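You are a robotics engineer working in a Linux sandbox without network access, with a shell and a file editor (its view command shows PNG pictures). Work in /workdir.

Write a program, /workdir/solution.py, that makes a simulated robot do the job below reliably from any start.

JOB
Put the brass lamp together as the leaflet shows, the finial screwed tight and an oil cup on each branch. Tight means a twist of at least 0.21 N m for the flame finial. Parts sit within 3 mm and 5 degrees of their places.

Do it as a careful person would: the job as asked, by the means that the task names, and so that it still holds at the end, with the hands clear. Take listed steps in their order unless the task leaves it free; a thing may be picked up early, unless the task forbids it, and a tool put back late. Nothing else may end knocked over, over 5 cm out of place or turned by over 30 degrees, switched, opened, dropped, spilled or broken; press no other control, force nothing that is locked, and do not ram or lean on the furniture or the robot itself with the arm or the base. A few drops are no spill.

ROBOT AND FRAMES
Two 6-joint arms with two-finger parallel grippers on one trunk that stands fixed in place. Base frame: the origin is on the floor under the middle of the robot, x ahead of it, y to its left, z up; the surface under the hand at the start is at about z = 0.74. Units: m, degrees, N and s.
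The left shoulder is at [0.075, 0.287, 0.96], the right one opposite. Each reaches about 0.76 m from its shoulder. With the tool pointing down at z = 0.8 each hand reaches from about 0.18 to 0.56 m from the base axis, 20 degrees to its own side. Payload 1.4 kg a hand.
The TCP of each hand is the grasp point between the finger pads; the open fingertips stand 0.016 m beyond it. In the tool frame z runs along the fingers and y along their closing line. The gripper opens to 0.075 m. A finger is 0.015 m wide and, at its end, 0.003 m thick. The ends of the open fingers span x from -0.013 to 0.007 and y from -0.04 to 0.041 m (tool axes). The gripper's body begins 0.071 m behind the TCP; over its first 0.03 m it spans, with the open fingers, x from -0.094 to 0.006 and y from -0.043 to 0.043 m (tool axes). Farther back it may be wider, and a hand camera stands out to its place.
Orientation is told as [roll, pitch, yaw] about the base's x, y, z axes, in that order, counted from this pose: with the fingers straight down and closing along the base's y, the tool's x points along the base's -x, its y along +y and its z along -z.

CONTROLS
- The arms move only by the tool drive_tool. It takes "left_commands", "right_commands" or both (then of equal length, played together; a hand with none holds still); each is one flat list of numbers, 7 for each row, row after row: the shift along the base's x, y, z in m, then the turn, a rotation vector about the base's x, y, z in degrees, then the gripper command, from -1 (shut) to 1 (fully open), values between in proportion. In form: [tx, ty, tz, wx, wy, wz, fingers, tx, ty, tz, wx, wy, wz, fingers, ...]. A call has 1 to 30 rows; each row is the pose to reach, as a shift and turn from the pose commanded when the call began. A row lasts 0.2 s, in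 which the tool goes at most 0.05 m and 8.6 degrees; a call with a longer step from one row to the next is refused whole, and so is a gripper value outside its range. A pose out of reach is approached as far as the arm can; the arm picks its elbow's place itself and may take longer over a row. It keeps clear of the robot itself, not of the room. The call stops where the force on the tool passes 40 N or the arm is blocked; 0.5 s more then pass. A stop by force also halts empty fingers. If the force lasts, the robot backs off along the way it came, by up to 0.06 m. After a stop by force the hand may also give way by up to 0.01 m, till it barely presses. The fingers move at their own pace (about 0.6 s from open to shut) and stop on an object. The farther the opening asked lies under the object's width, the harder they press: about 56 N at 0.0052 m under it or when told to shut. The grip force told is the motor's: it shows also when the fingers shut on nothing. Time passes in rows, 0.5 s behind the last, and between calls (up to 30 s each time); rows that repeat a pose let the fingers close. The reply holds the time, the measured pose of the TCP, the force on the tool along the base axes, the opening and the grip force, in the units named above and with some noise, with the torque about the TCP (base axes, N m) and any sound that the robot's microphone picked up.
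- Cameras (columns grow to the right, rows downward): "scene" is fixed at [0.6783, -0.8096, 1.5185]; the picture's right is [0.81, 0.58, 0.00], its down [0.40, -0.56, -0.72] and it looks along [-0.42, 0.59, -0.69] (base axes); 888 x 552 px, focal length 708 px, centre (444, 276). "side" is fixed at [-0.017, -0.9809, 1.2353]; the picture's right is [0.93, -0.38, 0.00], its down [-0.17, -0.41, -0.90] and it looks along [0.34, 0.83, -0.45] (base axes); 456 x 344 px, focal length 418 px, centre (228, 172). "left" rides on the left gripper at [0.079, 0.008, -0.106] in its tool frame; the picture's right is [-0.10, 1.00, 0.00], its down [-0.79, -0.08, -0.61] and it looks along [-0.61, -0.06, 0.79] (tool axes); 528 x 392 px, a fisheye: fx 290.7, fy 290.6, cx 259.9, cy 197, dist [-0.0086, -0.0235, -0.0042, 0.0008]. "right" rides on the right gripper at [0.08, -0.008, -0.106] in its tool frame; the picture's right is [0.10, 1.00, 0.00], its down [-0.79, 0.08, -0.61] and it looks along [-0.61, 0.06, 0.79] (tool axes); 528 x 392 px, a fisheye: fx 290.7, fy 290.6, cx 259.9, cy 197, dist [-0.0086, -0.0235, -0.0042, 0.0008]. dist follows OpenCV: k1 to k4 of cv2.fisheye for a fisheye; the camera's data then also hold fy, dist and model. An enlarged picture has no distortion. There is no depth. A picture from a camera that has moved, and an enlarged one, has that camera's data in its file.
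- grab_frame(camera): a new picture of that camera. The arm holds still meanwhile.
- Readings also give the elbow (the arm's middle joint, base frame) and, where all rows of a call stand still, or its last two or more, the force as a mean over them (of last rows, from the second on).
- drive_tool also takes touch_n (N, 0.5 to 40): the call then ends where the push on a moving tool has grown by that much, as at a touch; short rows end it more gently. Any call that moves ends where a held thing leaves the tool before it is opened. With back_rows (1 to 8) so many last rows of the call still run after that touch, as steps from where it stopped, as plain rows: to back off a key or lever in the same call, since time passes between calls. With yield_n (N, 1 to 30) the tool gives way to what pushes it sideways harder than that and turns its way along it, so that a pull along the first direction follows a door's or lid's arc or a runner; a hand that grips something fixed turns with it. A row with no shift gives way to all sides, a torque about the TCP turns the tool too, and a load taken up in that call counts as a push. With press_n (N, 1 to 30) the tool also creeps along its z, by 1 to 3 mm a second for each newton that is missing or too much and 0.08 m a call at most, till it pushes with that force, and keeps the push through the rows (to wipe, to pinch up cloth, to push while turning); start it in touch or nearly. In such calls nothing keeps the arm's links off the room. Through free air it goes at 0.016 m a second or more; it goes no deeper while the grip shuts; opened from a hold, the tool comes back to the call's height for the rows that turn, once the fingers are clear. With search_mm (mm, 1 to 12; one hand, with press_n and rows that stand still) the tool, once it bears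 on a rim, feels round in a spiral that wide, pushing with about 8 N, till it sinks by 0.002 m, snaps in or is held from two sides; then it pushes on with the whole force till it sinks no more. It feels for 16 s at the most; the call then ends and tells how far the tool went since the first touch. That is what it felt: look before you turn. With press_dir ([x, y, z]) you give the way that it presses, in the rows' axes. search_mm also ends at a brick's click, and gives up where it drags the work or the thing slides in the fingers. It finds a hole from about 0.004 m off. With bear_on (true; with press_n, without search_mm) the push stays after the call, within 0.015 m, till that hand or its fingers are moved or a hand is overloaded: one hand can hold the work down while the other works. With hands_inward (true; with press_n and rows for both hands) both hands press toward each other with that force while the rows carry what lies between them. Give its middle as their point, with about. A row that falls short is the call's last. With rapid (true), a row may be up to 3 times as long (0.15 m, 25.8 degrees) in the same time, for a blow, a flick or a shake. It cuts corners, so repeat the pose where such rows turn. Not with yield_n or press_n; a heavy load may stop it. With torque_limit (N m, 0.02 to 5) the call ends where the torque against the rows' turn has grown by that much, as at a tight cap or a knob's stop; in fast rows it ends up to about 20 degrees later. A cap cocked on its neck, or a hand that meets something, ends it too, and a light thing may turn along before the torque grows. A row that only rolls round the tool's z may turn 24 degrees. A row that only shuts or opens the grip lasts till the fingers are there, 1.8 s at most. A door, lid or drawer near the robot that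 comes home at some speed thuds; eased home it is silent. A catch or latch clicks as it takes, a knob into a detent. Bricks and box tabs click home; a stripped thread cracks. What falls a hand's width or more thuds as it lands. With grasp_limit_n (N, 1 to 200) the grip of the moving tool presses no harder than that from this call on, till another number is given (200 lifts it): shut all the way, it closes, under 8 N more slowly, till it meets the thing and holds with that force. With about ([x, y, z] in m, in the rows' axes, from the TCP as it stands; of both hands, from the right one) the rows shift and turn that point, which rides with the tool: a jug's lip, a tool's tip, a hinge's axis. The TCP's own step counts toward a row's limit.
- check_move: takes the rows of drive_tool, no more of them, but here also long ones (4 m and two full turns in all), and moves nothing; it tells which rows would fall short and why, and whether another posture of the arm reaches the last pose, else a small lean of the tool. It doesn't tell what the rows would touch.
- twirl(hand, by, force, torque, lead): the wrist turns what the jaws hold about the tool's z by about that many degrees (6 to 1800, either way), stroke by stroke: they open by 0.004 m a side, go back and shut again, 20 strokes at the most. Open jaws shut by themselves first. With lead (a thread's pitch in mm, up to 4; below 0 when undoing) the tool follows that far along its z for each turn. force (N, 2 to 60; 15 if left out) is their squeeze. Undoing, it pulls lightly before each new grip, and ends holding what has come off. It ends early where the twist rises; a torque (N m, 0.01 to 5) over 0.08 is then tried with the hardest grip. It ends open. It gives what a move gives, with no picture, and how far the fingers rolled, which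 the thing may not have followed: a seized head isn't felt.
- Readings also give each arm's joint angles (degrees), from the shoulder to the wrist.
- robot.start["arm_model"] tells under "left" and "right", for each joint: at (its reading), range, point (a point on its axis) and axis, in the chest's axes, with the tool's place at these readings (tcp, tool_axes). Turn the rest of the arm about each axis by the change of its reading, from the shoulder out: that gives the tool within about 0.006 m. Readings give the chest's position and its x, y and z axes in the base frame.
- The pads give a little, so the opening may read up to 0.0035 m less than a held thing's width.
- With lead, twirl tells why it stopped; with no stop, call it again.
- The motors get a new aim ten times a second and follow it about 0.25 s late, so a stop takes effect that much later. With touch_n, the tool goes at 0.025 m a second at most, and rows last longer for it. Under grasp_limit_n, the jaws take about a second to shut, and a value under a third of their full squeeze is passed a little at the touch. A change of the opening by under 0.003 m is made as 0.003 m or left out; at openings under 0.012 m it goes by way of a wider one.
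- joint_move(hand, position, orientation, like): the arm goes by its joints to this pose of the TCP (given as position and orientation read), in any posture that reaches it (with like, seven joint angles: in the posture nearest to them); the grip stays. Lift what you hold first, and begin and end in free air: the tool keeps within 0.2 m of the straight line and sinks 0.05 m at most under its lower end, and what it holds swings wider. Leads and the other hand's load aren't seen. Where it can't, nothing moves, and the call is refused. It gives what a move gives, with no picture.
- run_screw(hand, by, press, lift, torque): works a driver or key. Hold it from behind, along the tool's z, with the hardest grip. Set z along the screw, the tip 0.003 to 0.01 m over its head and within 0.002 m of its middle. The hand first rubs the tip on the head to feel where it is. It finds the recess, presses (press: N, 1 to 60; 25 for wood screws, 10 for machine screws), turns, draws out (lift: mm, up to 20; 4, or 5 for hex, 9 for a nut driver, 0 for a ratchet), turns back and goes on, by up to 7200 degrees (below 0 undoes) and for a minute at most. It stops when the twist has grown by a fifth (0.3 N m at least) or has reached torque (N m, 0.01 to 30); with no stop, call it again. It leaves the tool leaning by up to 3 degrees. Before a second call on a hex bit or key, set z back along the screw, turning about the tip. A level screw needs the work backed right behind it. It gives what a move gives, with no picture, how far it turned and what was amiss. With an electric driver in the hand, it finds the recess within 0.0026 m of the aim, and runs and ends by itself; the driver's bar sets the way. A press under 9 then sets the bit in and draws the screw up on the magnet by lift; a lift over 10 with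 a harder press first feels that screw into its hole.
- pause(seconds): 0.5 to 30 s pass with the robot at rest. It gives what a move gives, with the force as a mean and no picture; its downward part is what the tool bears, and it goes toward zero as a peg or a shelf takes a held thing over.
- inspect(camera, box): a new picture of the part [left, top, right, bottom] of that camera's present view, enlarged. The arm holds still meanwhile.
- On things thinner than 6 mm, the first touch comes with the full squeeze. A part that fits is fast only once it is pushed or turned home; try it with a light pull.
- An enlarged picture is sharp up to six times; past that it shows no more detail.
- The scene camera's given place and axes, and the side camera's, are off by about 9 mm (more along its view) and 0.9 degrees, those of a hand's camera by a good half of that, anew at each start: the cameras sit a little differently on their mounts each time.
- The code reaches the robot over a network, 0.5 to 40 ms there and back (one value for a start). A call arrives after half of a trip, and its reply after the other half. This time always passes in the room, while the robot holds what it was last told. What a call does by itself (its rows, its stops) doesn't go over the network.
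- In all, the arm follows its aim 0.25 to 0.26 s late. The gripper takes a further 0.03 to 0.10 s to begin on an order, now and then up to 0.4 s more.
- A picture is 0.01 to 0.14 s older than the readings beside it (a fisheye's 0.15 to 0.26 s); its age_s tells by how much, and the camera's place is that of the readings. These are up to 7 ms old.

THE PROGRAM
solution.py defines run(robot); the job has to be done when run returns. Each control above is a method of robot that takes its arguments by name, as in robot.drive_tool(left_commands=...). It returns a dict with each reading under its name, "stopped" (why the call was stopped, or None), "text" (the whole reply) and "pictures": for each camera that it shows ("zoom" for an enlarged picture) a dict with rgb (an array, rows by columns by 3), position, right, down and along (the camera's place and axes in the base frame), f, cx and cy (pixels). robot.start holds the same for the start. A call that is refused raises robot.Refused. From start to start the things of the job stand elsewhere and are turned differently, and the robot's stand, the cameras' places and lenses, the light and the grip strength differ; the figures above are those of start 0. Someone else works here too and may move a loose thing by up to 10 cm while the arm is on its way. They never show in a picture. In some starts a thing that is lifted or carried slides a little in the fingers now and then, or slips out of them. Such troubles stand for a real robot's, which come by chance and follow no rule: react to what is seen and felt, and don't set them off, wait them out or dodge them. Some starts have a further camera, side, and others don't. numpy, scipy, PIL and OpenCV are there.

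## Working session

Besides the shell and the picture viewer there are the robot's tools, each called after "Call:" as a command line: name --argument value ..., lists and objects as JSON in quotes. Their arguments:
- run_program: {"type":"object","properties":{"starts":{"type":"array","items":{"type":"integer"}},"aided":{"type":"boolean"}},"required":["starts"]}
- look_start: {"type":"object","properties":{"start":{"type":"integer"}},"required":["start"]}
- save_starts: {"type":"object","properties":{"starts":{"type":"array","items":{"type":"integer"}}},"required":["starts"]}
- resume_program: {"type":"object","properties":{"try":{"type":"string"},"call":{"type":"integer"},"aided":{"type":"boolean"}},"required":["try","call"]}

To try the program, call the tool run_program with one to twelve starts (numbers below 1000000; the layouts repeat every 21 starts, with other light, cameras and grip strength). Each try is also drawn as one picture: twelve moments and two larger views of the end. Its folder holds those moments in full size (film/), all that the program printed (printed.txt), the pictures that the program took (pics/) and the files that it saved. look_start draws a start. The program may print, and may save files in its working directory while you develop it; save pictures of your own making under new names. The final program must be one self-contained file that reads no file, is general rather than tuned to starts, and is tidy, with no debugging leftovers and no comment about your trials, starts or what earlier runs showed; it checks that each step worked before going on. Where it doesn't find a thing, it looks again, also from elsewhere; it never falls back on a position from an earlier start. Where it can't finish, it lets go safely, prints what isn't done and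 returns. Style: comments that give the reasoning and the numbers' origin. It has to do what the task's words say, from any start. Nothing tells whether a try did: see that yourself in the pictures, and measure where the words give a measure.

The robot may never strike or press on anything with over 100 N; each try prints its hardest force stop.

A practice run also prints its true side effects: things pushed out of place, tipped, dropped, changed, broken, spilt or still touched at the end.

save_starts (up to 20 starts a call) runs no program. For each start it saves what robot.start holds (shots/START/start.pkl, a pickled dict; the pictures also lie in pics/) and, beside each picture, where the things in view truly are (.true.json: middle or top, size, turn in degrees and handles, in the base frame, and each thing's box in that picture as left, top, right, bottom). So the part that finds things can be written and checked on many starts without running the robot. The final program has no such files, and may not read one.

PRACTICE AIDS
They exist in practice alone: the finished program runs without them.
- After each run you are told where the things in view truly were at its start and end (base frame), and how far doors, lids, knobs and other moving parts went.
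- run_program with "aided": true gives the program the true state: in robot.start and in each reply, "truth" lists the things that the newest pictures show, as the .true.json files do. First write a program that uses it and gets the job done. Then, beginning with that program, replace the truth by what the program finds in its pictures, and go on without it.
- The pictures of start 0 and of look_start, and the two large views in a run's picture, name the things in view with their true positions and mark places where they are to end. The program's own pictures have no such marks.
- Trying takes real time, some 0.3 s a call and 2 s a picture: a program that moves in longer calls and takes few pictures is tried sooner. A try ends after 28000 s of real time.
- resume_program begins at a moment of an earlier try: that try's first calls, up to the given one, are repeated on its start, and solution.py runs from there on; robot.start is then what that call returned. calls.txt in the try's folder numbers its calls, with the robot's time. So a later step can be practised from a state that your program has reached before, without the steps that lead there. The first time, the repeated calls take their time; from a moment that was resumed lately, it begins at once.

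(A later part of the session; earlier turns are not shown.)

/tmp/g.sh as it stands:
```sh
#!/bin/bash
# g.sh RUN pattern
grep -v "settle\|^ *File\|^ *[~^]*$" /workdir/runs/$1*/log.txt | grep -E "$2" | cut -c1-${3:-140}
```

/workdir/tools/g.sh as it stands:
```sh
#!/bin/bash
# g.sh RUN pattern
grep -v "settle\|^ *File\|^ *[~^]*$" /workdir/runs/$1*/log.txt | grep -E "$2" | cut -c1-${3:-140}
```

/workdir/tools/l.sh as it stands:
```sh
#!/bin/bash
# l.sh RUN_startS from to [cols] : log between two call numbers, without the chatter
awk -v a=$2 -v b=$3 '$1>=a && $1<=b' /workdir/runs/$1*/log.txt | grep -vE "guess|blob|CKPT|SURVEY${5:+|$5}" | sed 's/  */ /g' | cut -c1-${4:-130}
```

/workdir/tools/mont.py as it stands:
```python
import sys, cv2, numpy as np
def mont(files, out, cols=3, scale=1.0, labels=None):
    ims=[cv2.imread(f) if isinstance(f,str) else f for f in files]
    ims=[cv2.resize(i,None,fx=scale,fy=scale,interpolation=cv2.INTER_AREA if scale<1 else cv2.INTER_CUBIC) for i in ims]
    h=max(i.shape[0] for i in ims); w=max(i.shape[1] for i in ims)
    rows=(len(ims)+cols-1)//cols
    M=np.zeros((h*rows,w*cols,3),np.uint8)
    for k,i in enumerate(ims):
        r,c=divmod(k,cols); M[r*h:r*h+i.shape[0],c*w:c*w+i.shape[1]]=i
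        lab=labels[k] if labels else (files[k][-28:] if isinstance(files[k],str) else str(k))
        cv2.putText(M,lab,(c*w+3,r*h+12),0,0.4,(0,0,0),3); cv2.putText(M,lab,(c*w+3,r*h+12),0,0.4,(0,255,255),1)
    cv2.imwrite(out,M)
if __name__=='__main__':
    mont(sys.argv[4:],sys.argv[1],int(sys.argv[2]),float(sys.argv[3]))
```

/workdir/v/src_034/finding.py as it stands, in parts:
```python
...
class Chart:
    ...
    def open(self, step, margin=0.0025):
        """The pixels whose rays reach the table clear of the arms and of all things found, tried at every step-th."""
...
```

```bash
cd /workdir; cat src/grips.py src/plan.py
```

```text
from bench import *


# --- Ways to hold each part ----------------------------------------------------------------------------------

def girdle(height, width, cost=0.0):
    """Pinches across a turned part at one height, from every side."""
    return [((0, 0, height), (np.cos(a), np.sin(a), 0), width, cost) for a in np.radians(np.arange(0, 180, 15))]


def slant(x, z, degrees, width, cost):
    """A pinch within the plane y = 0, which is level while a branch or the finial lies on its side."""
    return (x, 0, z), tuple(turn([0, -1, 0], degrees)[:, 0]), width, cost


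# Each pinch: its middle (mm) and its direction in the part's axes, the width there (mm), and a cost that
# ranks a grip on flat faces or a tall cylinder before one on a lip or a tube.
PINCHES = {
    'dish': girdle(15.5, 24), 'bowl': girdle(21.5, 24), 'ring': girdle(9.5, 58), 'bead': girdle(7, 30),
    'stout': girdle(20, 38.7), 'slim': girdle(25, 26.4),
    'cup': [((1.7 * x, 1.7 * y, 27), (x, y, 0), 46.6, 0) for x, y, _ in circle(1, 0, 5)]
    + [((-18.6 * x, -18.6 * y, 23.5), tuple(unit([x, y, k])), 4 + 5 * k, 1.5 + k) for x, y, _ in circle(1, 0, 5) for k in (0.5, 1)],
    'finial': girdle(5.7, 26) + [((0, 0, 33), (0, 1, 0), 6, 0.3), ((0, 0, 32), (1, 0, 0), 31, 1.0)]
    + [slant(0, 5.7, degrees, 27.6, 1 + abs(degrees) / 30) for degrees in (-30, -15, 15, 30)],
    'branch': [((3.5, 0, 9), (0, 1, 0), 11.6, 0), ((20, 0, 26), (0, 1, 0), 10, 0.6), ((45, 0, 7.5), (0, 1, 0), 10, 0.8),
               ((60, 0, 20.5), (0, 1, 0), 20, 1.0), slant(0, -8.5, 0, 11.8, 0.3), slant(60, 22.5, 0, 20, 0.8),
               slant(60, 22, -13, 20, 1.0), slant(32, 16.3, 33, 11.5, 0.8), slant(32, 16, -28, 58, 1.6),
               slant(12.3, 6.7, 53, 57, 1.0), slant(56.5, 16.7, 85, 29.5, 1.2)],
}
# Places on the pads to pinch with (mm, tool axes), and their cost: the deeper, the more room for error.
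PADS = (((-2, 0, 4), 0.0), ((0, 0, 8), 0.1), ((0.5, 0, 10.3), 0.2), ((1, 0, 12), 0.4))
SPARES = np.array([0.009, 0.007, 0.005, 0.0035])    # m between each open finger and the part: the most that fits
COMING = pose(p=np.outer([0, 0.01], -UP))[:, None]      # the open hand at the part, and on its way there


class Grips:
    """All grips on one kind of part that keep the hand off the rest of it; T is the tool in the part's axes."""
    known = {}

    def __init__(self, kind):
        tree, found, tested = cKDTree(SHAPE[kind].skin()), [], {}

        def gaps(T, width):
            return tree.query(hand_balls(T, width)[0], distance_upper_bound=0.04)[0] - SHUT_BALLS[:, 3]

        for middle, across, width, cost in PINCHES[kind]:
            first = unit(np.cross(across, UP if abs(across[2]) < 0.9 else [1, 0, 0]))
            ahead = turn(across, np.arange(0, 360, 10)) @ first
            R = np.vstack([np.stack([np.cross(y, ahead), y + 0 * ahead, ahead], -1) for y in np.outer([1, -1], across)])
            for pad, more in PADS:
                T = pose(R, (middle - R @ pad) / 1000)
                case = middle, pad, None if kind in ROUND + ('ring',) else across     # round parts: one side will do
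                if case not in tested:
                    shut = gaps(T, width / 1000 + 0.0025)
                    fits = np.flatnonzero((shut[:, :len(TIPS)].min(1) > 0.0003) & (shut[:, len(TIPS):].min(1) > 0.004))
                    openings = opened(width / 1000, SPARES[:4 if kind == 'branch' else 1])
                    room = np.minimum([gaps(T[fits] @ COMING, opening).min((0, 2)) for opening in openings], 0.004)
                    tested[case] = [row for row in zip(fits, openings[room.argmax(0)], room.max(0)) if row[2] > 0.0022]
                found += [(T[k], width / 1000, opening, cost + more + 200 * (0.004 - room), np.array(pad) / 1000)
                          for k, opening, room in tested[case]]
        self.T, self.width, self.opening, self.cost, self.pad = map(np.array, zip(*found))

    @classmethod
    def of(cls, kind):
        if kind not in cls.known:
            cls.known[kind] = cls(kind)
        return cls.known[kind]


def opened(width, spare=SPARES[0]):
    return np.minimum(width + 2 * spare, 0.075)


def standoff(T, by):
    """The tool drawn back from a part on the table: half along its fingers, half upward."""
    return shifted(T, by * unit(UP - T[..., :3, 2]))


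def strain(arm, T):
    """Cost of tool poses that come near the end of a joint or of the reach; infinite beyond."""
    q, room = arm.reach(T)
    folded = np.maximum(np.abs(q[..., 4] - 90) - 55, 0) / 15    # wrist nearly locked: it swings wide for little
    return np.where(room > 1, 4 / np.maximum(room, 1) + folded, np.inf)


def crowding(gap, least):
    """Cost of a free distance: infinite under the least, and fading over the next centimetre."""
    return np.where(gap > least, 0.8 * np.exp(np.minimum(least - gap, 0) / 0.004), np.inf)
from grips import *


# --- Choosing arm, grip and seat -----------------------------------------------------------------------------

FAIR = 2.6      # a way that costs more is so tight or so stretched that a detour is worth looking for


def cheapest(bound, surcharge, limit=np.inf, most=2400):
    """The least bound + surcharge and its place, the slow surcharge being worked out only where it may matter."""
    best, order = (limit, None), np.argsort(bound, axis=None)
    for start in range(0, min(order.size, most), 40):
        batch = order[start:start + 40]
        batch = batch[bound.flat[batch] < best[0] - 0.05]
        if not len(batch):
            break
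        total = bound.flat[batch] + surcharge(*np.unravel_index(batch, bound.shape))
        if total.min() < best[0]:
            best = total.min(), np.unravel_index(batch[total.argmin()], bound.shape)
    return best


class Spots:
    """Poses on the table, to take a thing from or to put it down at.

    drop: how far the fingers may reach under the thing, which then falls that little way."""

    def __init__(self, poses, extra=0.0, ignore=(), drop=0.0):
        self.poses, self.extra, self.ignore, self.drop = poses, extra, ignore, drop

    def bound(self, arm, T, pad):
        cost = strain(arm, T)
        near = np.isfinite(cost)
        centres, radii = hand_balls(T[near], 0.04)
        low = (centres[..., 2] - radii - 0.004 * (SHUT_BALLS[:, 2] < -0.03)).min(-1) - TABLE
        cost[near] += strain(arm, standoff(T[near], 0.04)) / 2 + np.where(low > 0.0008 - self.drop, np.maximum(-500 * low, 0), np.inf)
        return cost + self.extra

    def surcharge(self, space, T, pad, width):
        q = space.arm.reach(np.array([T, standoff(T, 0.02)]))[0]
        return crowding(space.clearance(q, opened(width), floor=0.005 + self.drop).min(0), 0.003)


class Seats:
    """Poses on the lamp that a part may go to, straight down from depth above; each on its holder."""

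    def __init__(self, kind, holders, places, ignore=()):
        self.kind, self.holders, self.places, self.ignore = kind, holders, np.array(places), ignore
        self.depth = PEGS[kind] if kind in PEGS else ROD - LEVELS[kind]

    @property
    def poses(self):
        return np.array([holder.T for holder in self.holders]) @ self.places

    def rest(self, holder, place):
        """How a part comes to rest at a place, and the doubt of that. A branch droops by its tenon's play."""
        droop = turn([0, 1, 0], 3.0 * (self.kind == 'branch'))
        yaw = 0 if self.kind in ROUND else 1.5 if self.kind == 'branch' else 4
        return holder.T @ place @ pose(droop), doubt([0.0005, 0.0005, 0.0015], [1, 1, yaw])

    def swing(self, T, pad):
        """Degrees by which the hand has to swing down round its pinch, lest the rod's tip meet the palm.

        The palm begins 0.056 m behind the pinch; from 66 degrees on, the rod passes in front of it."""
        over = TABLE + ROD + 0.006 - (T[..., 2, 3] + (T[..., 2, :3] * pad).sum(-1))
        need = np.minimum(np.degrees(np.arccos(0.056 / np.maximum(over, 0.056))), 66)
        return np.maximum(need - np.degrees(np.arctan2(-T[..., 2, 0], -T[..., 2, 2])), 0) * (need > 0) * (self.kind in LEVELS)

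    def bound(self, arm, T, pad):
        swing = self.swing(T, pad)
        top, low = shifted(T, (self.depth + 0.02) * UP), strain(arm, swung(T, pad, swing))
        # A part that is let go on the rod before it is down slides the rest of the way: possible, but rough.
        low = np.where(swing > 0, np.minimum(low, 3) + np.maximum(swing - 16, 0) / 20, low)
        return (strain(arm, top) + low) * 0.7

    def surcharge(self, space, T, pad, width):
        top, low = shifted(T, self.depth * UP), swung(T, pad, self.swing(T, pad))
        gap = space.clearance(space.arm.reach(np.array([top, low]))[0], opened(width, 0.003))
        slides = self.swing(T, pad) > 0
        return crowding(gap[0], 0.001) + np.minimum(crowding(gap[1], 0.001), np.where(slides, 2, np.inf))


def swung(T, pad, degrees):
    """The tool swung round the pinch, its camera's side going down."""
    R = turn([0, -1, 0], degrees)
    return T @ pose(R, pad - (R @ pad[..., None])[..., 0])


class Way:
    """The cheapest way to bring a thing from a pose on the table to one of the goal's poses."""

    def __init__(self, bench, thing, goal, start=None, limit=np.inf, most=1200):
        self.cost, self.arm = limit, None
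        grips, table = Grips.of(thing.kind), Spots(thing.T if start is None else start)
        for arm in bench.arms:
            picks = table.poses @ grips.T
            first = grips.cost + table.bound(arm, picks, None) + thing.failed(arm, grips.T)
            usable = np.flatnonzero(np.isfinite(first))
            T, pads, widths = goal.poses @ grips.T[usable, None], grips.pad[usable], grips.width[usable]
            bound = first[usable, None] + goal.bound(arm, T, pads[:, None])
            space = Space(bench, arm, [thing, *goal.ignore], other=False)
            order = np.argsort(bound.min(1, initial=np.inf))[:most]
            for batch in np.split(order, range(40, len(order), 40)):
                batch = batch[bound[batch].min(1, initial=np.inf) < self.cost - 0.05]
                if not len(batch):
                    break
                crowd = table.surcharge(space, picks[usable[batch]], None, widths[batch])
                cost, place = cheapest(bound[batch] + crowd[:, None], lambda i, j: goal.surcharge(
                    space, T[batch[i], j], pads[batch[i]], widths[batch[i]]), self.cost, 240)
                if place:
                    self.cost, self.arm, self.grip, self.seat = cost, arm, usable[batch[place[0]]], place[1]


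def best_seat(bench, arm, goal):
    """The goal's cheapest pose for what the arm holds, as it truly sits in the fingers."""
    T, space = goal.poses @ inv(arm.held.frame.local), Space(bench, arm, other=False)
    place = cheapest(goal.bound(arm, T, arm.pad), lambda j: goal.surcharge(space, T[j], arm.pad, arm.width))[1]
    if not place:
        raise Trouble(f'the {arm.held.kind} cannot be placed as it is held')
    return place[0]
```

```bash
cd /workdir; python3 - <<'E'
import glob,re
for f in sorted(glob.glob('runs/0[23]*/log.txt')):
    L=open(f).read().split('\n'); plan=''
    for i,l in enumerate(L):
        if ' PLAN ' in l or 'RELAY' in l: plan=l.split()[2]
        if 'held thing left' in l:
            nxt=[x for x in L[i+1:] if 'FOUND' in x or 'PLAN' in x or 'seated' in x][:1]
            print(f[5:-8],l.split()[0],plan,'passed' if 'passed' in l else '',re.sub(r'\s+',' ',nxt[0])[:105] if nxt else '')
E
```

```text
027_start67 483 ring   500 FOUND ring scene ok d [-1.4 7.7 0.2] yaw -36 up [ 0. -0. -1.] true [0. 0. 1.]
027_start68 239 ring   263 FOUND ring scene ok d [-1.9 0.4 0.2] yaw 2 up [ 0. -0. -1.] true [0. 0. 1.]
027_start70 245 stout   273 FOUND stout left ok d [ 0.8 -0.7 0. ] yaw -0 up [-0. -0. 1.] true [0. 0. 1.]
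027_start70 659 ring   685 FOUND ring right ok d [ 0.1 0.4 -0.1] yaw 39 up [-0. 0. -1.] true [0. 0. 1.]
027_start72 85 branch   100 FOUND branch scene ok d [-2. -0.9 0.2] yaw -1 up [ 0.1 1. -0. ] true [0.1 1. 0. ]
028_start73 746 bowl   763 FOUND bowl scene ok d [-9.8 -2.2 0.1] yaw 0 up [-0. -0. 1.] true [0. 0. 1.]
028_start77 1191 finial  
028_start77 1228 finial  
028_start77 1317 finial  
030_start2 123    148 FOUND branch right ok d [2.2 2.1 0.8] yaw 0 up [ 0. 1. -0.] true [0.1 1. 0. ]
031_start102 580 slim   601 FOUND slim scene at [44.5 20.4 74. ] 0
031_start102 1175 bowl  1194 FOUND bowl scene at [67.7 40.6 74. ] 41
031_start104 218 stout   235 FOUND stout scene at [47.4 10.7 74. ] 0
031_start104 462 branch   480 FOUND branch scene at [ 42.6 -36.5 74.7] -125
031_start104 1097 finial passed 1172 FOUND cup scene at [ 72.8 -40.8 74. ] 5
031_start85 381 slim   399 FOUND slim scene at [39. 30.4 75.3] -151
031_start87 77 dish   93 FOUND dish scene at [54.9 4.3 74. ] -0
031_start89 239 ring   259 FOUND ring scene at [32.3 6.2 74. ] 81
031_start89 696 branch   727 FOUND branch left at [37.5 8.9 74.7] 14
031_start90 774 bead   795 FOUND bead scene at [41.8 34.8 74. ] 0
031_start91 1255 finial  1310 PLAN cup 0.23 ('left', np.int64(913), np.int64(87)) 0
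031_start93 78 dish   96 FOUND dish scene at [37.7 6.2 74. ] -0
031_start93 577 branch   596 FOUND branch scene at [ 33.8 -57.8 74.6] 9
034_start101 151 branch   165 FOUND branch scene at [67.6 11.4 74.7] 171
034_start103 1032 cup  1052 FOUND cup scene at [ 36.9 -61. 76.8] 49
034_start105 186 stout passed  192 seated stout [ 0.3 -0.1 -0.2] 0.42
034_start125 169 dish   186 FOUND dish scene at [56.4 15.6 74. ] 0
034_start125 904 finial   924 FOUND finial scene at [ 40.6 -14.9 75.5] 14
034_start95 618 bowl   636 FOUND bowl scene at [56.7 28.4 74. ] 38
034_start95 1110 cup  1131 FOUND cup scene at [ 41. -23.7 74. ] 50
034_start96 79 branch   94 FOUND branch scene at [55.9 1.9 74.6] 22
034_start96 235 stout passed  243 seated stout [ 0. 0.3 -0.1] 0.07
```

```bash
cd /workdir; sed -n 60,155p src/kin.py; tools/l.sh 034_start98 1292 1310 170 | head -30; tools/l.sh 034_start101 63 100 170 | head -40
```

```text
def heading(v):
    return np.degrees(np.arctan2(v[..., 1], v[..., 0]))


def pose(R=np.eye(3), p=(0, 0, 0)):
    T = np.zeros(np.broadcast_shapes(np.shape(R)[:-2], np.shape(p)[:-1]) + (4, 4))
    T[..., :3, :3], T[..., :3, 3], T[..., 3, 3] = R, p, 1
    return T


def inv(T):
    back = np.swapaxes(T[..., :3, :3], -1, -2)
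    return pose(back, -(back @ T[..., :3, 3:])[..., 0])


def apply(T, points):
    """The points (one, or a list) as each of the poses carries them."""
    points = np.asarray(points)
    return points @ np.swapaxes(T[..., :3, :3], -1, -2) + (T[..., None, :3, 3] if points.ndim > 1 else T[..., :3, 3])


def shifted(T, by):
    return pose(T[..., :3, :3], T[..., :3, 3] + by)


def about(point, R):
    """The turn R about a point."""
    return pose(R, point - R @ point)


def tilted(azimuth, tilt):
    """The tool leaning by tilt from straight down, its fingers toward azimuth and its camera underneath."""
    return turn(UP, azimuth) @ turn([0, -1, 0], tilt) @ DOWN


# --- The arms' geometry, in closed form: lengths and joint ranges as robot.start['arm_model'] gives them -----

SHOULDER = {'left': np.array([0.06, 0.3, 0.96]), 'right': np.array([0.06, -0.3, 0.96])}
MIRROR = {'left': -1.0, 'right': 1.0}
UPPER, FORE, FORE_BEND, WRIST = 0.264, 0.2523, np.radians(13.76), 0.074
STRETCH = UPPER + FORE - 0.004              # any straighter, the elbow hunts and the tool with it by a centimetre
TCP = np.array([0.044, 0.0, 0.1663])        # from the wrist's middle, in tool axes
Q_LOW = np.array([-148, -88, 2, -88, 2, -118.0])
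Q_HIGH = np.array([173, 118, 175, 88, 178, 118.0])


def forward(side, q):
    """For six joint angles: the tool's pose, a point on each joint's axis, and these axes."""
    s = MIRROR[side]
    a = np.moveaxis(np.radians(q), -1, 0)[..., None]
    out = np.cos(a[0]) * [1, 0, 0] + np.sin(a[0]) * [0, s, 0]
    across = np.cross(UP, out)

    def link(pitch):
        return out * np.sin(pitch) + UP * np.cos(pitch)

    shoulder = SHOULDER[side] + 0.02 * out
    elbow = shoulder + UPPER * link(a[1])
    knuckle = elbow + FORE * link(a[1] + a[2] - FORE_BEND)
    u, w = link(a[1] + a[2] + a[3]), link(a[1] + a[2] + a[3] + np.pi / 2)
    wrist = knuckle + WRIST * u
    z = u * np.sin(a[4]) + s * across * np.cos(a[4])
    x = w * np.cos(a[5]) + s * np.cross(z, w) * np.sin(a[5])
    R = np.stack([x, np.cross(z, x), z], -1)
    return (pose(R, wrist + R @ TCP), np.stack([SHOULDER[side] + 0 * out, shoulder, elbow, knuckle, wrist, wrist], -2),
            np.stack([s * UP + 0 * out, across, across, across, s * w, s * z], -2))


def inverse(side, T, zeros=0.0):
    """Joint readings for a tool pose, and the room left: degrees to a joint's end or mm to the usable stretch."""
    s = MIRROR[side]
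    R = T[..., :3, :3]
    W = T[..., :3, 3] - R @ TCP - SHOULDER[side]
    out = unit(W * [1, 1, 0])
    x, z = R[..., 0], R[..., 2]
    sideways = np.arcsin(np.clip((z * np.cross(UP, out)).sum(-1), -1, 1))
    pitch = np.arctan2((z * out).sum(-1), z[..., 2])
    pitch = np.where(pitch < -np.pi / 3, pitch + 2 * np.pi, pitch)
    w = out * np.cos(pitch)[..., None] - UP * np.sin(pitch)[..., None]
    roll = np.arctan2((x * np.cross(z, w)).sum(-1), (x * w).sum(-1))
    r, v = norm(W[..., :2]) - 0.02 - WRIST * np.sin(pitch), W[..., 2] - WRIST * np.cos(pitch)
    span = np.hypot(r, v)
    bend = np.arccos(np.clip((span ** 2 - UPPER ** 2 - FORE ** 2) / (2 * UPPER * FORE), -1, 1))
    lift = np.arctan2(r, v) - np.arctan2(FORE * np.sin(bend), UPPER + FORE * np.cos(bend))
    q = np.degrees(np.stack([s * np.arctan2(W[..., 1], W[..., 0]), lift, bend + FORE_BEND,
                             pitch - lift - bend - FORE_BEND, np.pi / 2 - s * sideways, s * roll], -1)) - zeros
    return q, np.minimum(np.minimum(q - Q_LOW, Q_HIGH - q).min(-1), (STRETCH - span) * 1000)


def read_pose(reply, side):
    R = Rotation.from_euler('xyz', reply[side + '_orientation'], degrees=True).as_matrix() @ DOWN
    return pose(R, reply[side + '_position'])
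1292 PLAN cup 2.74 ('right', np.int64(1569), np.int64(2)) 0
1292 RELAY cup 2.74 0.63 2.89 ('left', np.float64(0.6505448070425414))
1300 fit#393 left cup q 1.00 sur 10 share 1.00 [ 3.5 -0.8 -0.4] 
1302 settle [-1.4 -0.1 -0.6 6.1 9.9 2.7] [-0.5 -1.1 3.7 -1.1 1.2 0.2]
1303 fit#394 left cup q 1.00 sur 14 share 1.00 [ 3.2 0.1 -0.7] 
1305 astray left [ 26.4 -4.6 41.7 -45.5 -137.2 -7.6] [-3. 1.3 6.5] [ 17. 89. 20.8 57.8 51. 108.7]
1306 astray left [ 23.6 -3.7 36. -41.4 -122.7 -6.3] [-3.6 1.8 6.7] [ 17. 88.8 22.3 57.3 51. 108.8]
1307 TROUBLE the left arm is held up
 63 fixture block 3.24 [ 55.3 -18.6 74. ] -1.35
 63 fixture leaflet 2.65 [75.8 18.6 74. ] -3.51
 63 fetch dish 0.5
 63 fetch stout 0.36
 63 fetch ring 0.85
 63 fetch slim 0.24
 63 fetch branch inf
 63 RELAY branch inf 0.0 inf None
 63 stroke left 2.14 0.0 15.62 [0.9 0.5 0. ]
 63 stroke left 1.07 0.0 15.39 [0.7 0.7 0. ]
 63 stroke right 2.48 0.35 9.59 [0.7 0.7 0. ]
 63 RAKE branch left [72. 4.2 75.5] [-0. -0.7 -0.7] [0.7 0.7 0. ] 80.0
 67 fit#31 left branch q 0.91 sur 4 share 1.00 [ 0.5 -8.5 2.6] 
 71 raking [ 4.7 -1.2 5.4 -7.2 -26.2 -1.5] [-7.1 2.6 1.3]
 73 raked [-46.9 -58.9 9.6 -18.1 -39.7 2.3] [ 2.2 -0.3 -1.3]
 80 fit#32 scene foot q 0.93 sur 1 share 1.00 [-0.1 0. 0. ] 
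 81 fit#33 scene bowl q 0.92 sur 1 share 1.00 [ 0.3 -0. 0.5] 
 82 fit#34 scene dish q 0.98 sur 0 share 1.00 [-0.1 -0.1 -0.4] 
 83 fit#35 scene branch q 0.93 sur 1 share 1.00 [-0.1 0.1 -0.1] 
 86 fit#36 scene branch! q 0.81 sur 1 share 1.00 [-1.7 1.9 -0.1] 
 86 FOUND branch scene at [63.8 -8. 74.7] 77
 86 fetch branch inf
 86 RELAY branch inf 0.0 4.6 ('right', np.float64(0.0))
 90 fit#37 right branch q 0.85 sur 3 share 1.00 [ 0.3 7.4 -1. ] 
 92 settle [ 0.1 1.4 3.4 3.9 -7.5 -2.9] [ 0.8 -1.6 0.1 0.3 1.5 0.4]
 94 blocked [ 1.8 2.1 6.4 5.6 -13.4 -1.7] [-0.9 0.7 -0.4]
 95 fit#38 right branch q 0.89 sur 2 share 1.00 [ 1.2 0.8 -0.7] 
 97 astray right [ 19.2 2.3 44.3 8.2 -74.5 -6.9] [-1.9 1.1 11.4] [22.8 85.9 22.1 39.9 94.1 4.5]
 98 astray right [ 32.8 7.6 61.3 31.7 -134.9 -8. ] [-1.4 0.5 13.9] [22.8 85. 21.4 37.7 94.2 4.5]
 99 TROUBLE the right arm is held up
```

```bash
cd /workdir; for x in "94 500 511" "97 703 715" "109 412 424" "114 130 142" "101 1468 1479" "105 553 565"; do set -- $x; echo == $1; tools/l.sh 034_start$1 $2 $3 140 | tail -7; done; for s in 94 97 109 114 101 103; do awk '$6<27{n++} END{printf "%d ", n}' runs/034_start$s/bend.txt; done
```

```text
== 94
 504 fit#172 left branch+ q 0.68 sur 1 share 1.00 [ 0.5 -0.2 -2.4] REJECTED
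 506 settle [-1.2 0.2 -2.2 3.4 1.2 2.3] [-0.2 -1.9 2.1 -0.8 0.5 1.1]
 507 fit#173 left branch q 0.78 sur 1 share 1.00 [-0.1 -0.4 0.5] 
 509 settle [-2.1 4.8 -4.3 9.3 7.7 2.1] [ 0.4 -2.7 -1.3 0.6 0.5 1.1]
 511 blocked [-2.2 5. -3.4 11.3 7.1 0.3] [-0.7 0. 1.8]
 511 before close [ 2.2 -5. 3.4 -11.3 -7.1 -0.3]
 511 TROUBLE the fingers do not get round the branch
== 97
 708 settle [ -3.2 -1.4 4.1 -28.5 21.5 14.2] [-0.1 -3.1 0.4 11.5 2.4 6.1]
 710 blocked [-0.6 -0.4 5.9 0.6 -1.9 6.7] [ 0.1 0. -0.7]
 711 fit#252 left finial q 0.86 sur 2 share 0.96 [-0.6 -0.1 -1.4] 
 713 settle [-6. 3.4 -0.4 4.2 30.5 12.7] [-0.4 -6.3 0.5 4.6 -4.7 3.8]
 715 blocked [-4.9 2. 0. -2.9 21.5 13.4] [ 0.7 -0.7 1. ]
 715 before close [ 4.9 -2. -0. 2.9 -21.5 -13.4]
 715 TROUBLE the fingers do not get round the finial
== 109
 417 fit#148 right branch q 0.98 sur 2 share 1.00 [0.6 0.3 0. ] 
 419 settle [-0.7 1. 0.3 -0.4 2.2 -4.8] [-0.4 -1. -3.5 2.4 1.1 -2.5]
 420 fit#149 right branch q 0.99 sur 0 share 0.90 [ 0.5 0.4 -0.4] 
 422 settle [-0.1 -0.8 1.7 -3. -5. 1.4] [-0.4 0.6 -5.3 3. 0.7 -1.6]
 424 blocked [ 2.4 -0. 5.1 -1. -5.4 1.1] [ 1.4 1.4 -0.6]
 424 before close [-2.4 0. -5.1 1. 5.4 -1.1]
 424 TROUBLE the fingers do not get round the branch
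== 114
 135 fit#52 left stout q 0.97 sur 1 share 1.00 [ 1. 0.2 -1. ] 
 137 settle [ 0.5 -1.2 1. -1.3 -6.2 0.2] [-1.2 -2.5 -1.4 3.4 -2.5 -0.5]
 138 fit#53 left stout q 0.93 sur 0 share 1.00 [ 0.3 0.2 -0.3] 
 140 settle [-0.1 0.7 1.3 -2. 1. 0.8] [-1.2 -1.5 -1.9 2.9 -2.5 -0.8]
 142 blocked [ 2.9 -1.5 4.3 -5.3 -3.5 1.1] [ 0.7 -0.3 0.2]
 142 before close [-2.9 1.5 -4.3 5.3 3.5 -1.1]
 142 TROUBLE the fingers do not get round the stout
== 101
1472 fit#471 right cup q 0.97 sur 1 share 1.00 [ 1.1 -0.4 -0.1] 
1474 settle [ 1.1 1.8 1.2 -1.3 -0.6 0.4] [ 0.3 -7. 7. -9.3 -0.8 -0.1]
1475 fit#472 right cup q 0.99 sur 0 share 1.00 [0. 0.3 0.2] 
1477 settle [ 4.6 2.4 6.7 2.1 -19.4 2.5] [-0.3 -6.8 7. -9. -0.8 -0.1]
1479 blocked [ 3.5 1.3 8. 0.9 -10.3 2.4] [ 0.3 -0.6 0. ]
1479 before close [-3.5 -1.3 -8. -0.9 10.3 -2.4]
1479 TROUBLE the fingers do not get round the cup
== 105
 558 fit#200 right branch q 0.94 sur 2 share 1.00 [ 1.1 -1.4 -0.3] 
 560 settle [-0.9 -0.4 -2.4 4.6 1.5 3.7] [-0.4 4. -6.9 5.8 4.8 -0.8]
 561 fit#201 right branch q 0.97 sur 1 share 0.95 [ 0.2 -0.7 -0.7] 
 563 settle [-3.5 -0.9 -2.6 3.3 3.3 3.5] [ 0.2 4.6 -7. 10.7 6.8 -0.3]
 565 blocked [-5.2 -1.9 -3.4 -0.8 11.9 -3.6] [ 0.1 -0.6 -0.1]
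 565 before close [ 5.2 1.9 3.4 0.8 -11.9 3.6]
 565 TROUBLE the fingers do not get round the branch
0 0 0 0 0 0 
```

```bash
cd /workdir; f(){ awk '{printf "%d %s %s n%d q %.2f %.2f %.2f %.2f %.2f %.2f | b %.2f %.2f %.2f %.2f %.2f %.2f | w %.1f %.1f %.1f %.1f %.1f %.1f\n",NR,$1,$2,$3,$4,$5,$6,$7,$8,$9,$10,$11,$12,$13,$14,$15,$16,$17,$18,$19,$20,$21}' runs/034_start$1/bend.txt; }; f 114 | grep -B12 -m1 " stout " | head -14; echo; f 103 | awk '$8<36 && $2=="right" && $3=="none"' | tail -14; tools/g.sh 034_start114 "PLAN stout" 100
```

```text
13 left dish n2 q 48.78 17.46 94.15 21.13 69.70 -13.71 | b -0.13 -0.70 -0.09 0.23 -0.12 0.24 | w 0.5 1.0 1.0 -1.0 1.0 -0.2
14 left dish n1 q 48.78 17.48 94.45 20.52 69.56 -13.79 | b 0.11 -0.66 0.23 -0.21 0.23 0.23 | w -0.3 0.7 0.7 -1.0 -1.0 -0.6
15 right none n23 q 13.68 5.05 121.41 40.69 49.69 -79.91 | b 0.30 -0.09 0.07 0.04 0.29 0.36 | w -1.0 1.0 -1.0 -1.0 -1.0 -1.0
16 right none n27 q -39.19 -12.87 106.84 55.97 89.58 -4.36 | b 0.25 0.35 0.23 -0.12 -0.20 -0.15 | w -1.0 -1.0 -1.0 1.0 1.0 1.0
17 left none n14 q 35.88 37.48 107.83 -12.44 105.35 17.02 | b 0.18 -0.44 0.01 0.13 -0.34 -0.25 | w -1.0 1.0 -1.0 1.0 1.0 1.0
18 left none n3 q 34.92 45.23 103.95 -16.53 104.60 16.73 | b 0.09 -0.49 0.09 0.74 -0.21 0.02 | w -1.0 1.0 -1.0 -1.0 -1.0 -0.6
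19 left none n1 q 34.87 47.96 102.09 -17.58 104.67 16.51 | b 0.24 -0.23 -0.04 0.44 -0.08 0.03 | w -1.0 1.0 -1.0 -1.0 -0.3 -1.0
20 left none n1 q 34.87 47.86 102.90 -17.98 104.65 16.50 | b 0.16 0.28 0.24 -0.44 -0.01 -0.21 | w -0.7 -1.0 1.0 0.9 -0.8 0.4
21 left none n30 q -83.73 -10.94 105.98 60.55 92.29 6.57 | b 0.29 0.11 0.17 -0.21 0.05 0.03 | w -1.0 -1.0 0.3 1.0 -1.0 -1.0
22 left none n30 q 18.30 53.06 73.55 33.34 42.45 -58.83 | b -0.26 -0.60 0.77 -0.28 0.30 0.47 | w 1.0 1.0 -1.0 -1.0 -1.0 -1.0
23 left none n3 q 20.11 58.32 72.62 27.43 42.72 -57.23 | b -0.13 -0.12 0.17 0.15 -0.34 -0.20 | w 1.0 1.0 -1.0 -1.0 1.0 1.0
24 left none n1 q 20.62 59.45 72.87 25.13 43.31 -56.10 | b -0.16 -0.34 -0.01 -0.06 -0.10 -0.01 | w 1.0 1.0 1.0 -1.0 1.0 1.0
25 left stout n6 q 18.76 53.58 72.70 33.26 42.61 -58.41 | b 0.35 0.18 0.54 -0.37 0.27 0.37 | w -1.0 -1.0 -1.0 1.0 -1.0 -1.0

129 right none n1 q 2.39 76.76 35.98 55.80 65.65 45.12 | b -0.36 -0.60 0.17 -0.22 0.28 0.28 | w 0.8 1.0 -1.0 1.0 -1.0 -1.0
130 right none n1 q 2.39 77.18 35.30 56.33 65.61 44.81 | b 0.01 -0.28 -0.40 0.04 0.22 0.06 | w -0.6 1.0 -1.0 1.0 -0.7 -1.0
131 right none n1 q 2.39 77.56 34.47 57.11 65.57 44.87 | b 0.05 0.59 -1.88 1.17 0.12 -0.15 | w -0.7 -0.8 1.0 -0.4 -0.3 0.6
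206 right none n1 q -45.82 78.16 34.85 27.38 57.57 -34.75 | b -0.32 0.13 -0.66 0.33 -0.08 -0.20 | w 1.0 1.0 -1.0 1.0 1.0 1.0
 129 PLAN stout 0.37 ('left', np.int64(1516), np.int64(20)) 0
 156 PLAN stout 0.48 ('left', np.int64(76), np.int64(1)) 0
```

```bash
cd /workdir; tools/l.sh 034_start105 875 905 140 "guess|blob|SURVEY|scene (foot|dish|bowl|ring|branch)" | head -14; tools/l.sh 034_start105 919 1000 150 "fit#.* q (0\.[89]|1)" | head -50; tools/l.sh 034_start109 622 634 120
```

```text
 875 PLAN finial 1.15 ('left', np.int64(116), np.int64(2)) 0
 883 fit#331 left finial q 0.52 sur 5 share 1.00 [ 2.4 -0.4 0.5] REJECTED
 883 fit#332 left finial+ q 0.66 sur 3 share 1.00 [ 0.9 0.4 -0. ] REJECTED
 883 fit#333 left finial+ q 0.67 sur 9 share 1.00 [ 1.7 1. -2.4] REJECTED
 883 TROUBLE the finial is not where it was
 900 fit#346 scene finial! q 0.93 sur 2 share 1.00 [ 1.3 0.8 -0.2] 
 900 FOUND finial scene at [50.7 22.8 75.5] 175
 900 PLAN finial 1.8 ('left', np.int64(344), np.int64(23)) 0
 904 fit#347 left finial q 0.57 sur 4 share 1.00 [1.3 0.4 0.1] REJECTED
 904 fit#348 left finial+ q 0.60 sur 2 share 1.00 [ 1.1 0.5 -0.2] REJECTED
 904 fit#349 left finial+ q 0.62 sur 2 share 1.00 [ 1.1 0.8 -0.8] REJECTED
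 904 TROUBLE the finial is not where it was
 919 FOUND finial scene at [50.7 22.8 75.5] 175
 919 PLAN finial 2.05 ('left', np.int64(147), np.int64(22)) 0
 924 fit#363 left finial q 0.74 sur 7 share 1.00 [ 1.4 -0.1 -2.9] 
 924 fit#364 left finial+ q 0.75 sur 3 share 1.00 [ 1.3 0.1 -2.8] 
 924 fit#365 left finial+ q 0.76 sur 1 share 1.00 [ 1.2 -0.5 -2.9] 
 926 settle [-0.2 -1. -0.7 1.9 0.6 -1.7] [-1. -0.8 6.6 -6.3 1.2 -3.2]
 927 fit#366 left finial q 0.73 sur 0 share 1.00 [ 0.1 -0.1 -0.1] 
 927 fit#367 left finial+ q 0.74 sur 0 share 1.00 [ 0.1 -0.4 -0.1] 
 927 fit#368 left finial+ q 0.70 sur 1 share 1.00 [ 0. -2.2 -2.4] REJECTED
 929 settle [ 1.7 -0.7 0. 1. -3.2 -1.6] [-1.4 -1.6 7. -6.5 1. -3.4]
 930 settle [-0.6 -0.7 0.4 1.5 -1. -2. ] [-1.4 -0.8 5.9 -6.5 1. -3.4]
 931 settle [ 0.7 -0.6 1.2 1.2 -2.5 -3.1] [-1.4 -0.7 6.8 -6.5 1. -3.4]
 931 before close [-0.7 0.6 -1.2 -1.2 2.5 3.1]
 932 closed 23.4 26.0
 935 fit#369 left finial q 0.65 sur 3 share 0.82 [ 0.2 0. -0.7] 
 935 fit#370 left finial+ q 0.71 sur 2 share 0.83 [-0.3 0.5 -1.2] 
 935 in hand 23.4 [-1.2 -0.5 1. 12.8 -3. -7.5]
 937 face right 72 20 0.27
 940 fit#373 left bead q 0.73 sur 2 share 0.29 [-2.8 -1.6 -0.8] 
 940 fit#375 left bead+ q 0.69 sur 1 share 0.32 [-2.8 -3.4 -1.3] REJECTED
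 941 fit#378 right finial q 0.76 sur 6 share 0.51 [ 0. -0.5 3.6] 
 941 off [-6.3 -1.6 33.1 -0.9 0.9 1. ] sd [ 5.9 11.4 5.9 7.2 5.3 9.5]
 943 settle [ 0.6 -2.2 4.9 -7.2 -0.7 -3.4] [ 0.2 -1.3 7. -8.8 -3.4 2. ]
 945 settle [ 0.2 -1.1 1.7 -10.6 -0.9 1.1] [ 0.2 -1.3 7. -8. -3.4 1.7]
 947 settle [-0.1 0. 0.6 -2.5 1.1 -1.2] [ 0.2 -1.3 6.3 -7.3 -3.4 1.7]
 949 fit#383 right finial q 0.61 sur 4 share 0.53 [ 0.7 -0. -0.5] 
 949 off [-0.5 -0.9 15.1 -0.2 -0.4 3.3] sd [11.2 16.8 11. 16.2 7.3 14.4]
 951 sink 8.11 0.0 [ 0.6 0.3 10.5 0.4 -0.9 -0.2] [ 0.3 -0.1 -1. ]
 953 sink 4.5 0.0 [ 1. 0.1 10.5 0.3 -1.1 -0.1] [-0.1 1.1 0.5]
 955 sink 4.5 2.0 [ 2.6 0.1 10.7 0.3 -1.2 -0.2] [ 0.6 0.7 -0.3]
 957 sink 4.5 3.5 [ 3.1 -0.2 10.8 -0.1 -1.5 -0. ] [-0.2 -1.3 1.2]
 959 sink 4.5 3.5 [ 1.5 -1.4 9.9 -0. -1.3 -0.4] [-0.1 -1. 0.6]
 961 lift 7.95 1.64 [ 0.1 0. -1. ]
 963 lift 7.7 -6.06 [ 0.1 0. -2.2]
 965 fit#388 right finial q 0.36 sur 10 share 0.66 [ 1.7 -1.2 -0.3] REJECTED
 965 off [-0.7 -5.3 27.1 0. -0.7 1. ] sd [ 7.5 19.2 7.1 16.8 8.7 13.8]
 967 settle [-1.3 0.2 1.8 -4.8 11.9 4.7] [ 0.3 -0.8 7. -10.9 0.5 -0.3]
 969 settle [ -0.8 -1.2 1.9 -10.6 1.1 2.2] [ 0.3 -0.8 7. -11.7 1. -2.2]
 970 settle [ -0.7 -2. 1.2 -11.8 1.1 -1.2] [ 0.3 -0.8 7. -10.7 1.8 -2.5]
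 972 settle [-1. -0.7 0.1 -3.4 2.3 -0.9] [ 0.3 -0.8 7. -10.9 2.3 -2.5]
 974 fit#397 right finial q 0.74 sur 22 share 0.74 [ 1.8 -0.3 0.5] 
 974 off [-0.6 -2. 14.3 0.7 -1.3 -0.4] sd [11.4 17.1 11.3 17.3 8.7 13.8]
 976 settle [-0.3 0.5 1.7 -4.5 7. 0.2] [ 0.6 0.8 6.7 -10.9 4.5 -2.5]
 978 settle [ 0.6 0. 1.2 0.5 -4.5 1.9] [ 0.6 0.6 6.7 -11.4 3.4 -2.5]
 980 settle [ 0.4 0.1 0.4 6.5 -2.2 0.3] [ 0.6 0.6 7. -13.1 2.7 -2.5]
 982 off [-1.4 -2.9 14.4 -0.2 0.2 -0.5] sd [4.9 7.9 6.4 7.9 6.1 9.2]
 984 settle [ 0.8 3. -0. 13.1 -2. 3.1] [ 1.1 0.6 5.8 -15. 1.5 -2.7]
 986 settle [ 0.6 2.8 -0.1 10.9 -0.3 5.8] [ 1.1 0.6 5.6 -15. 0.9 -3.1]
 987 settle [ 0.7 2.7 -0.1 10.8 -0.4 5.6] [ 1.1 0.6 5.6 -15. 0.3 -4.6]
 988 settle [ 0.7 2.6 -0.1 10.7 -0.5 5.6] [ 1.1 0.6 5.6 -15. -0.4 -5.9]
 626 fit#205 left branch q 0.86 sur 0 share 1.00 [-1.1 0.6 -0. ] 
 628 fit#206 scene dish q 0.14 sur 9 share 0.15 [-11.9 1.8 -0.1] REJECTED
 628 fit#207 scene dish+ q 0.17 sur 9 share 0.15 [-12. 2.2 -0.1] REJECTED
 628 fit#208 scene dish+ q 0.25 sur 14 share 0.30 [ 12.6 -13.8 -0.1] REJECTED
 628 LAMP MOVED
 630 fit#209 scene dish q 0.49 sur 2 share 0.28 [ 7.2 -37.3 -0. ] REJECTED
 630 fit#210 scene dish+ q 0.49 sur 2 share 0.28 [ 7.2 -37.3 -0. ] REJECTED
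 630 fit#211 scene dish+ q 0.49 sur 2 share 0.28 [ 7.2 -37.3 -0. ] REJECTED
 630 face left -72 20 0.22
 634 fit#212 left foot q 0.92 sur 1 share 0.64 [ 0.2 -0.5 0.6] 
```

```bash
cd /workdir; tools/g.sh 034_start105 "CALIBRATED" 120; tools/g.sh 034_start105 "finial" 110 | sed -n '22,44p'; python3 tools/mont.py v/m.png 4 1 runs/034_start105/fits/03{31,33,46,47,63,69,70,88}.jpg
```

```text
  14 CALIBRATED left 0 0.99 [-6.1 -5.5  6.5 -3.4  1.5 -8.5]
  20 CALIBRATED right 0 0.99 [-1.2 -0.4  1.4  1.1 -2.3 10.1]
 904    fit#348 left finial+ q 0.60 sur 2 share 1.00 [ 1.1  0.5 -0.2] REJECTED
 904    fit#349 left finial+ q 0.62 sur 2 share 1.00 [ 1.1  0.8 -0.8] REJECTED
 904 TROUBLE the finial is not where it was
 919       guess finial [-0.2  1.  -0.2] 171.63 -0.04 0.95 1.0
 919       guess finial [ 0.2  1.  -0.2] 164.37 -0.05 0.94 1.0
 919       guess finial [ 0.2  1.  -0.2] 176.37 -0.06 0.93 1.0
 919       guess finial [-0.2  1.  -0.2] -176.37 -0.08 0.93 1.0
 919       guess finial [ 0.   1.  -0.2] 168.0 -0.09 0.9 1.0
 919       guess finial [ 0.   1.  -0.2] -180.0 -0.11 0.95 1.0
 919    fit#362 scene finial! q 0.95 sur 2 share 1.00 [ 1.4  0.9 -0.2] 
 919 FOUND finial scene at [50.7 22.8 75.5] 175
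 919 PLAN finial 2.05 ('left', np.int64(147), np.int64(22)) 0
 924    fit#363 left finial q 0.74 sur 7 share 1.00 [ 1.4 -0.1 -2.9] 
 924    fit#364 left finial+ q 0.75 sur 3 share 1.00 [ 1.3  0.1 -2.8] 
 924    fit#365 left finial+ q 0.76 sur 1 share 1.00 [ 1.2 -0.5 -2.9] 
 927    fit#366 left finial q 0.73 sur 0 share 1.00 [ 0.1 -0.1 -0.1] 
 927    fit#367 left finial+ q 0.74 sur 0 share 1.00 [ 0.1 -0.4 -0.1] 
 927    fit#368 left finial+ q 0.70 sur 1 share 1.00 [ 0.  -2.2 -2.4] REJECTED
 935    fit#369 left finial q 0.65 sur 3 share 0.82 [ 0.2  0.  -0.7] 
 935    fit#370 left finial+ q 0.71 sur 2 share 0.83 [-0.3  0.5 -1.2] 
 935    fit#371 left finial+ q 0.85 sur 3 share 0.83 [ 0.8 -4.  -2.2] 
 935    fit#372 left finial+ q 0.91 sur 1 share 0.82 [-0.5 -1.1 -1. ] 
 940    fit#376 left finial q 0.90 sur 1 share 0.81 [ 0.  -0.1 -0.1] 
```

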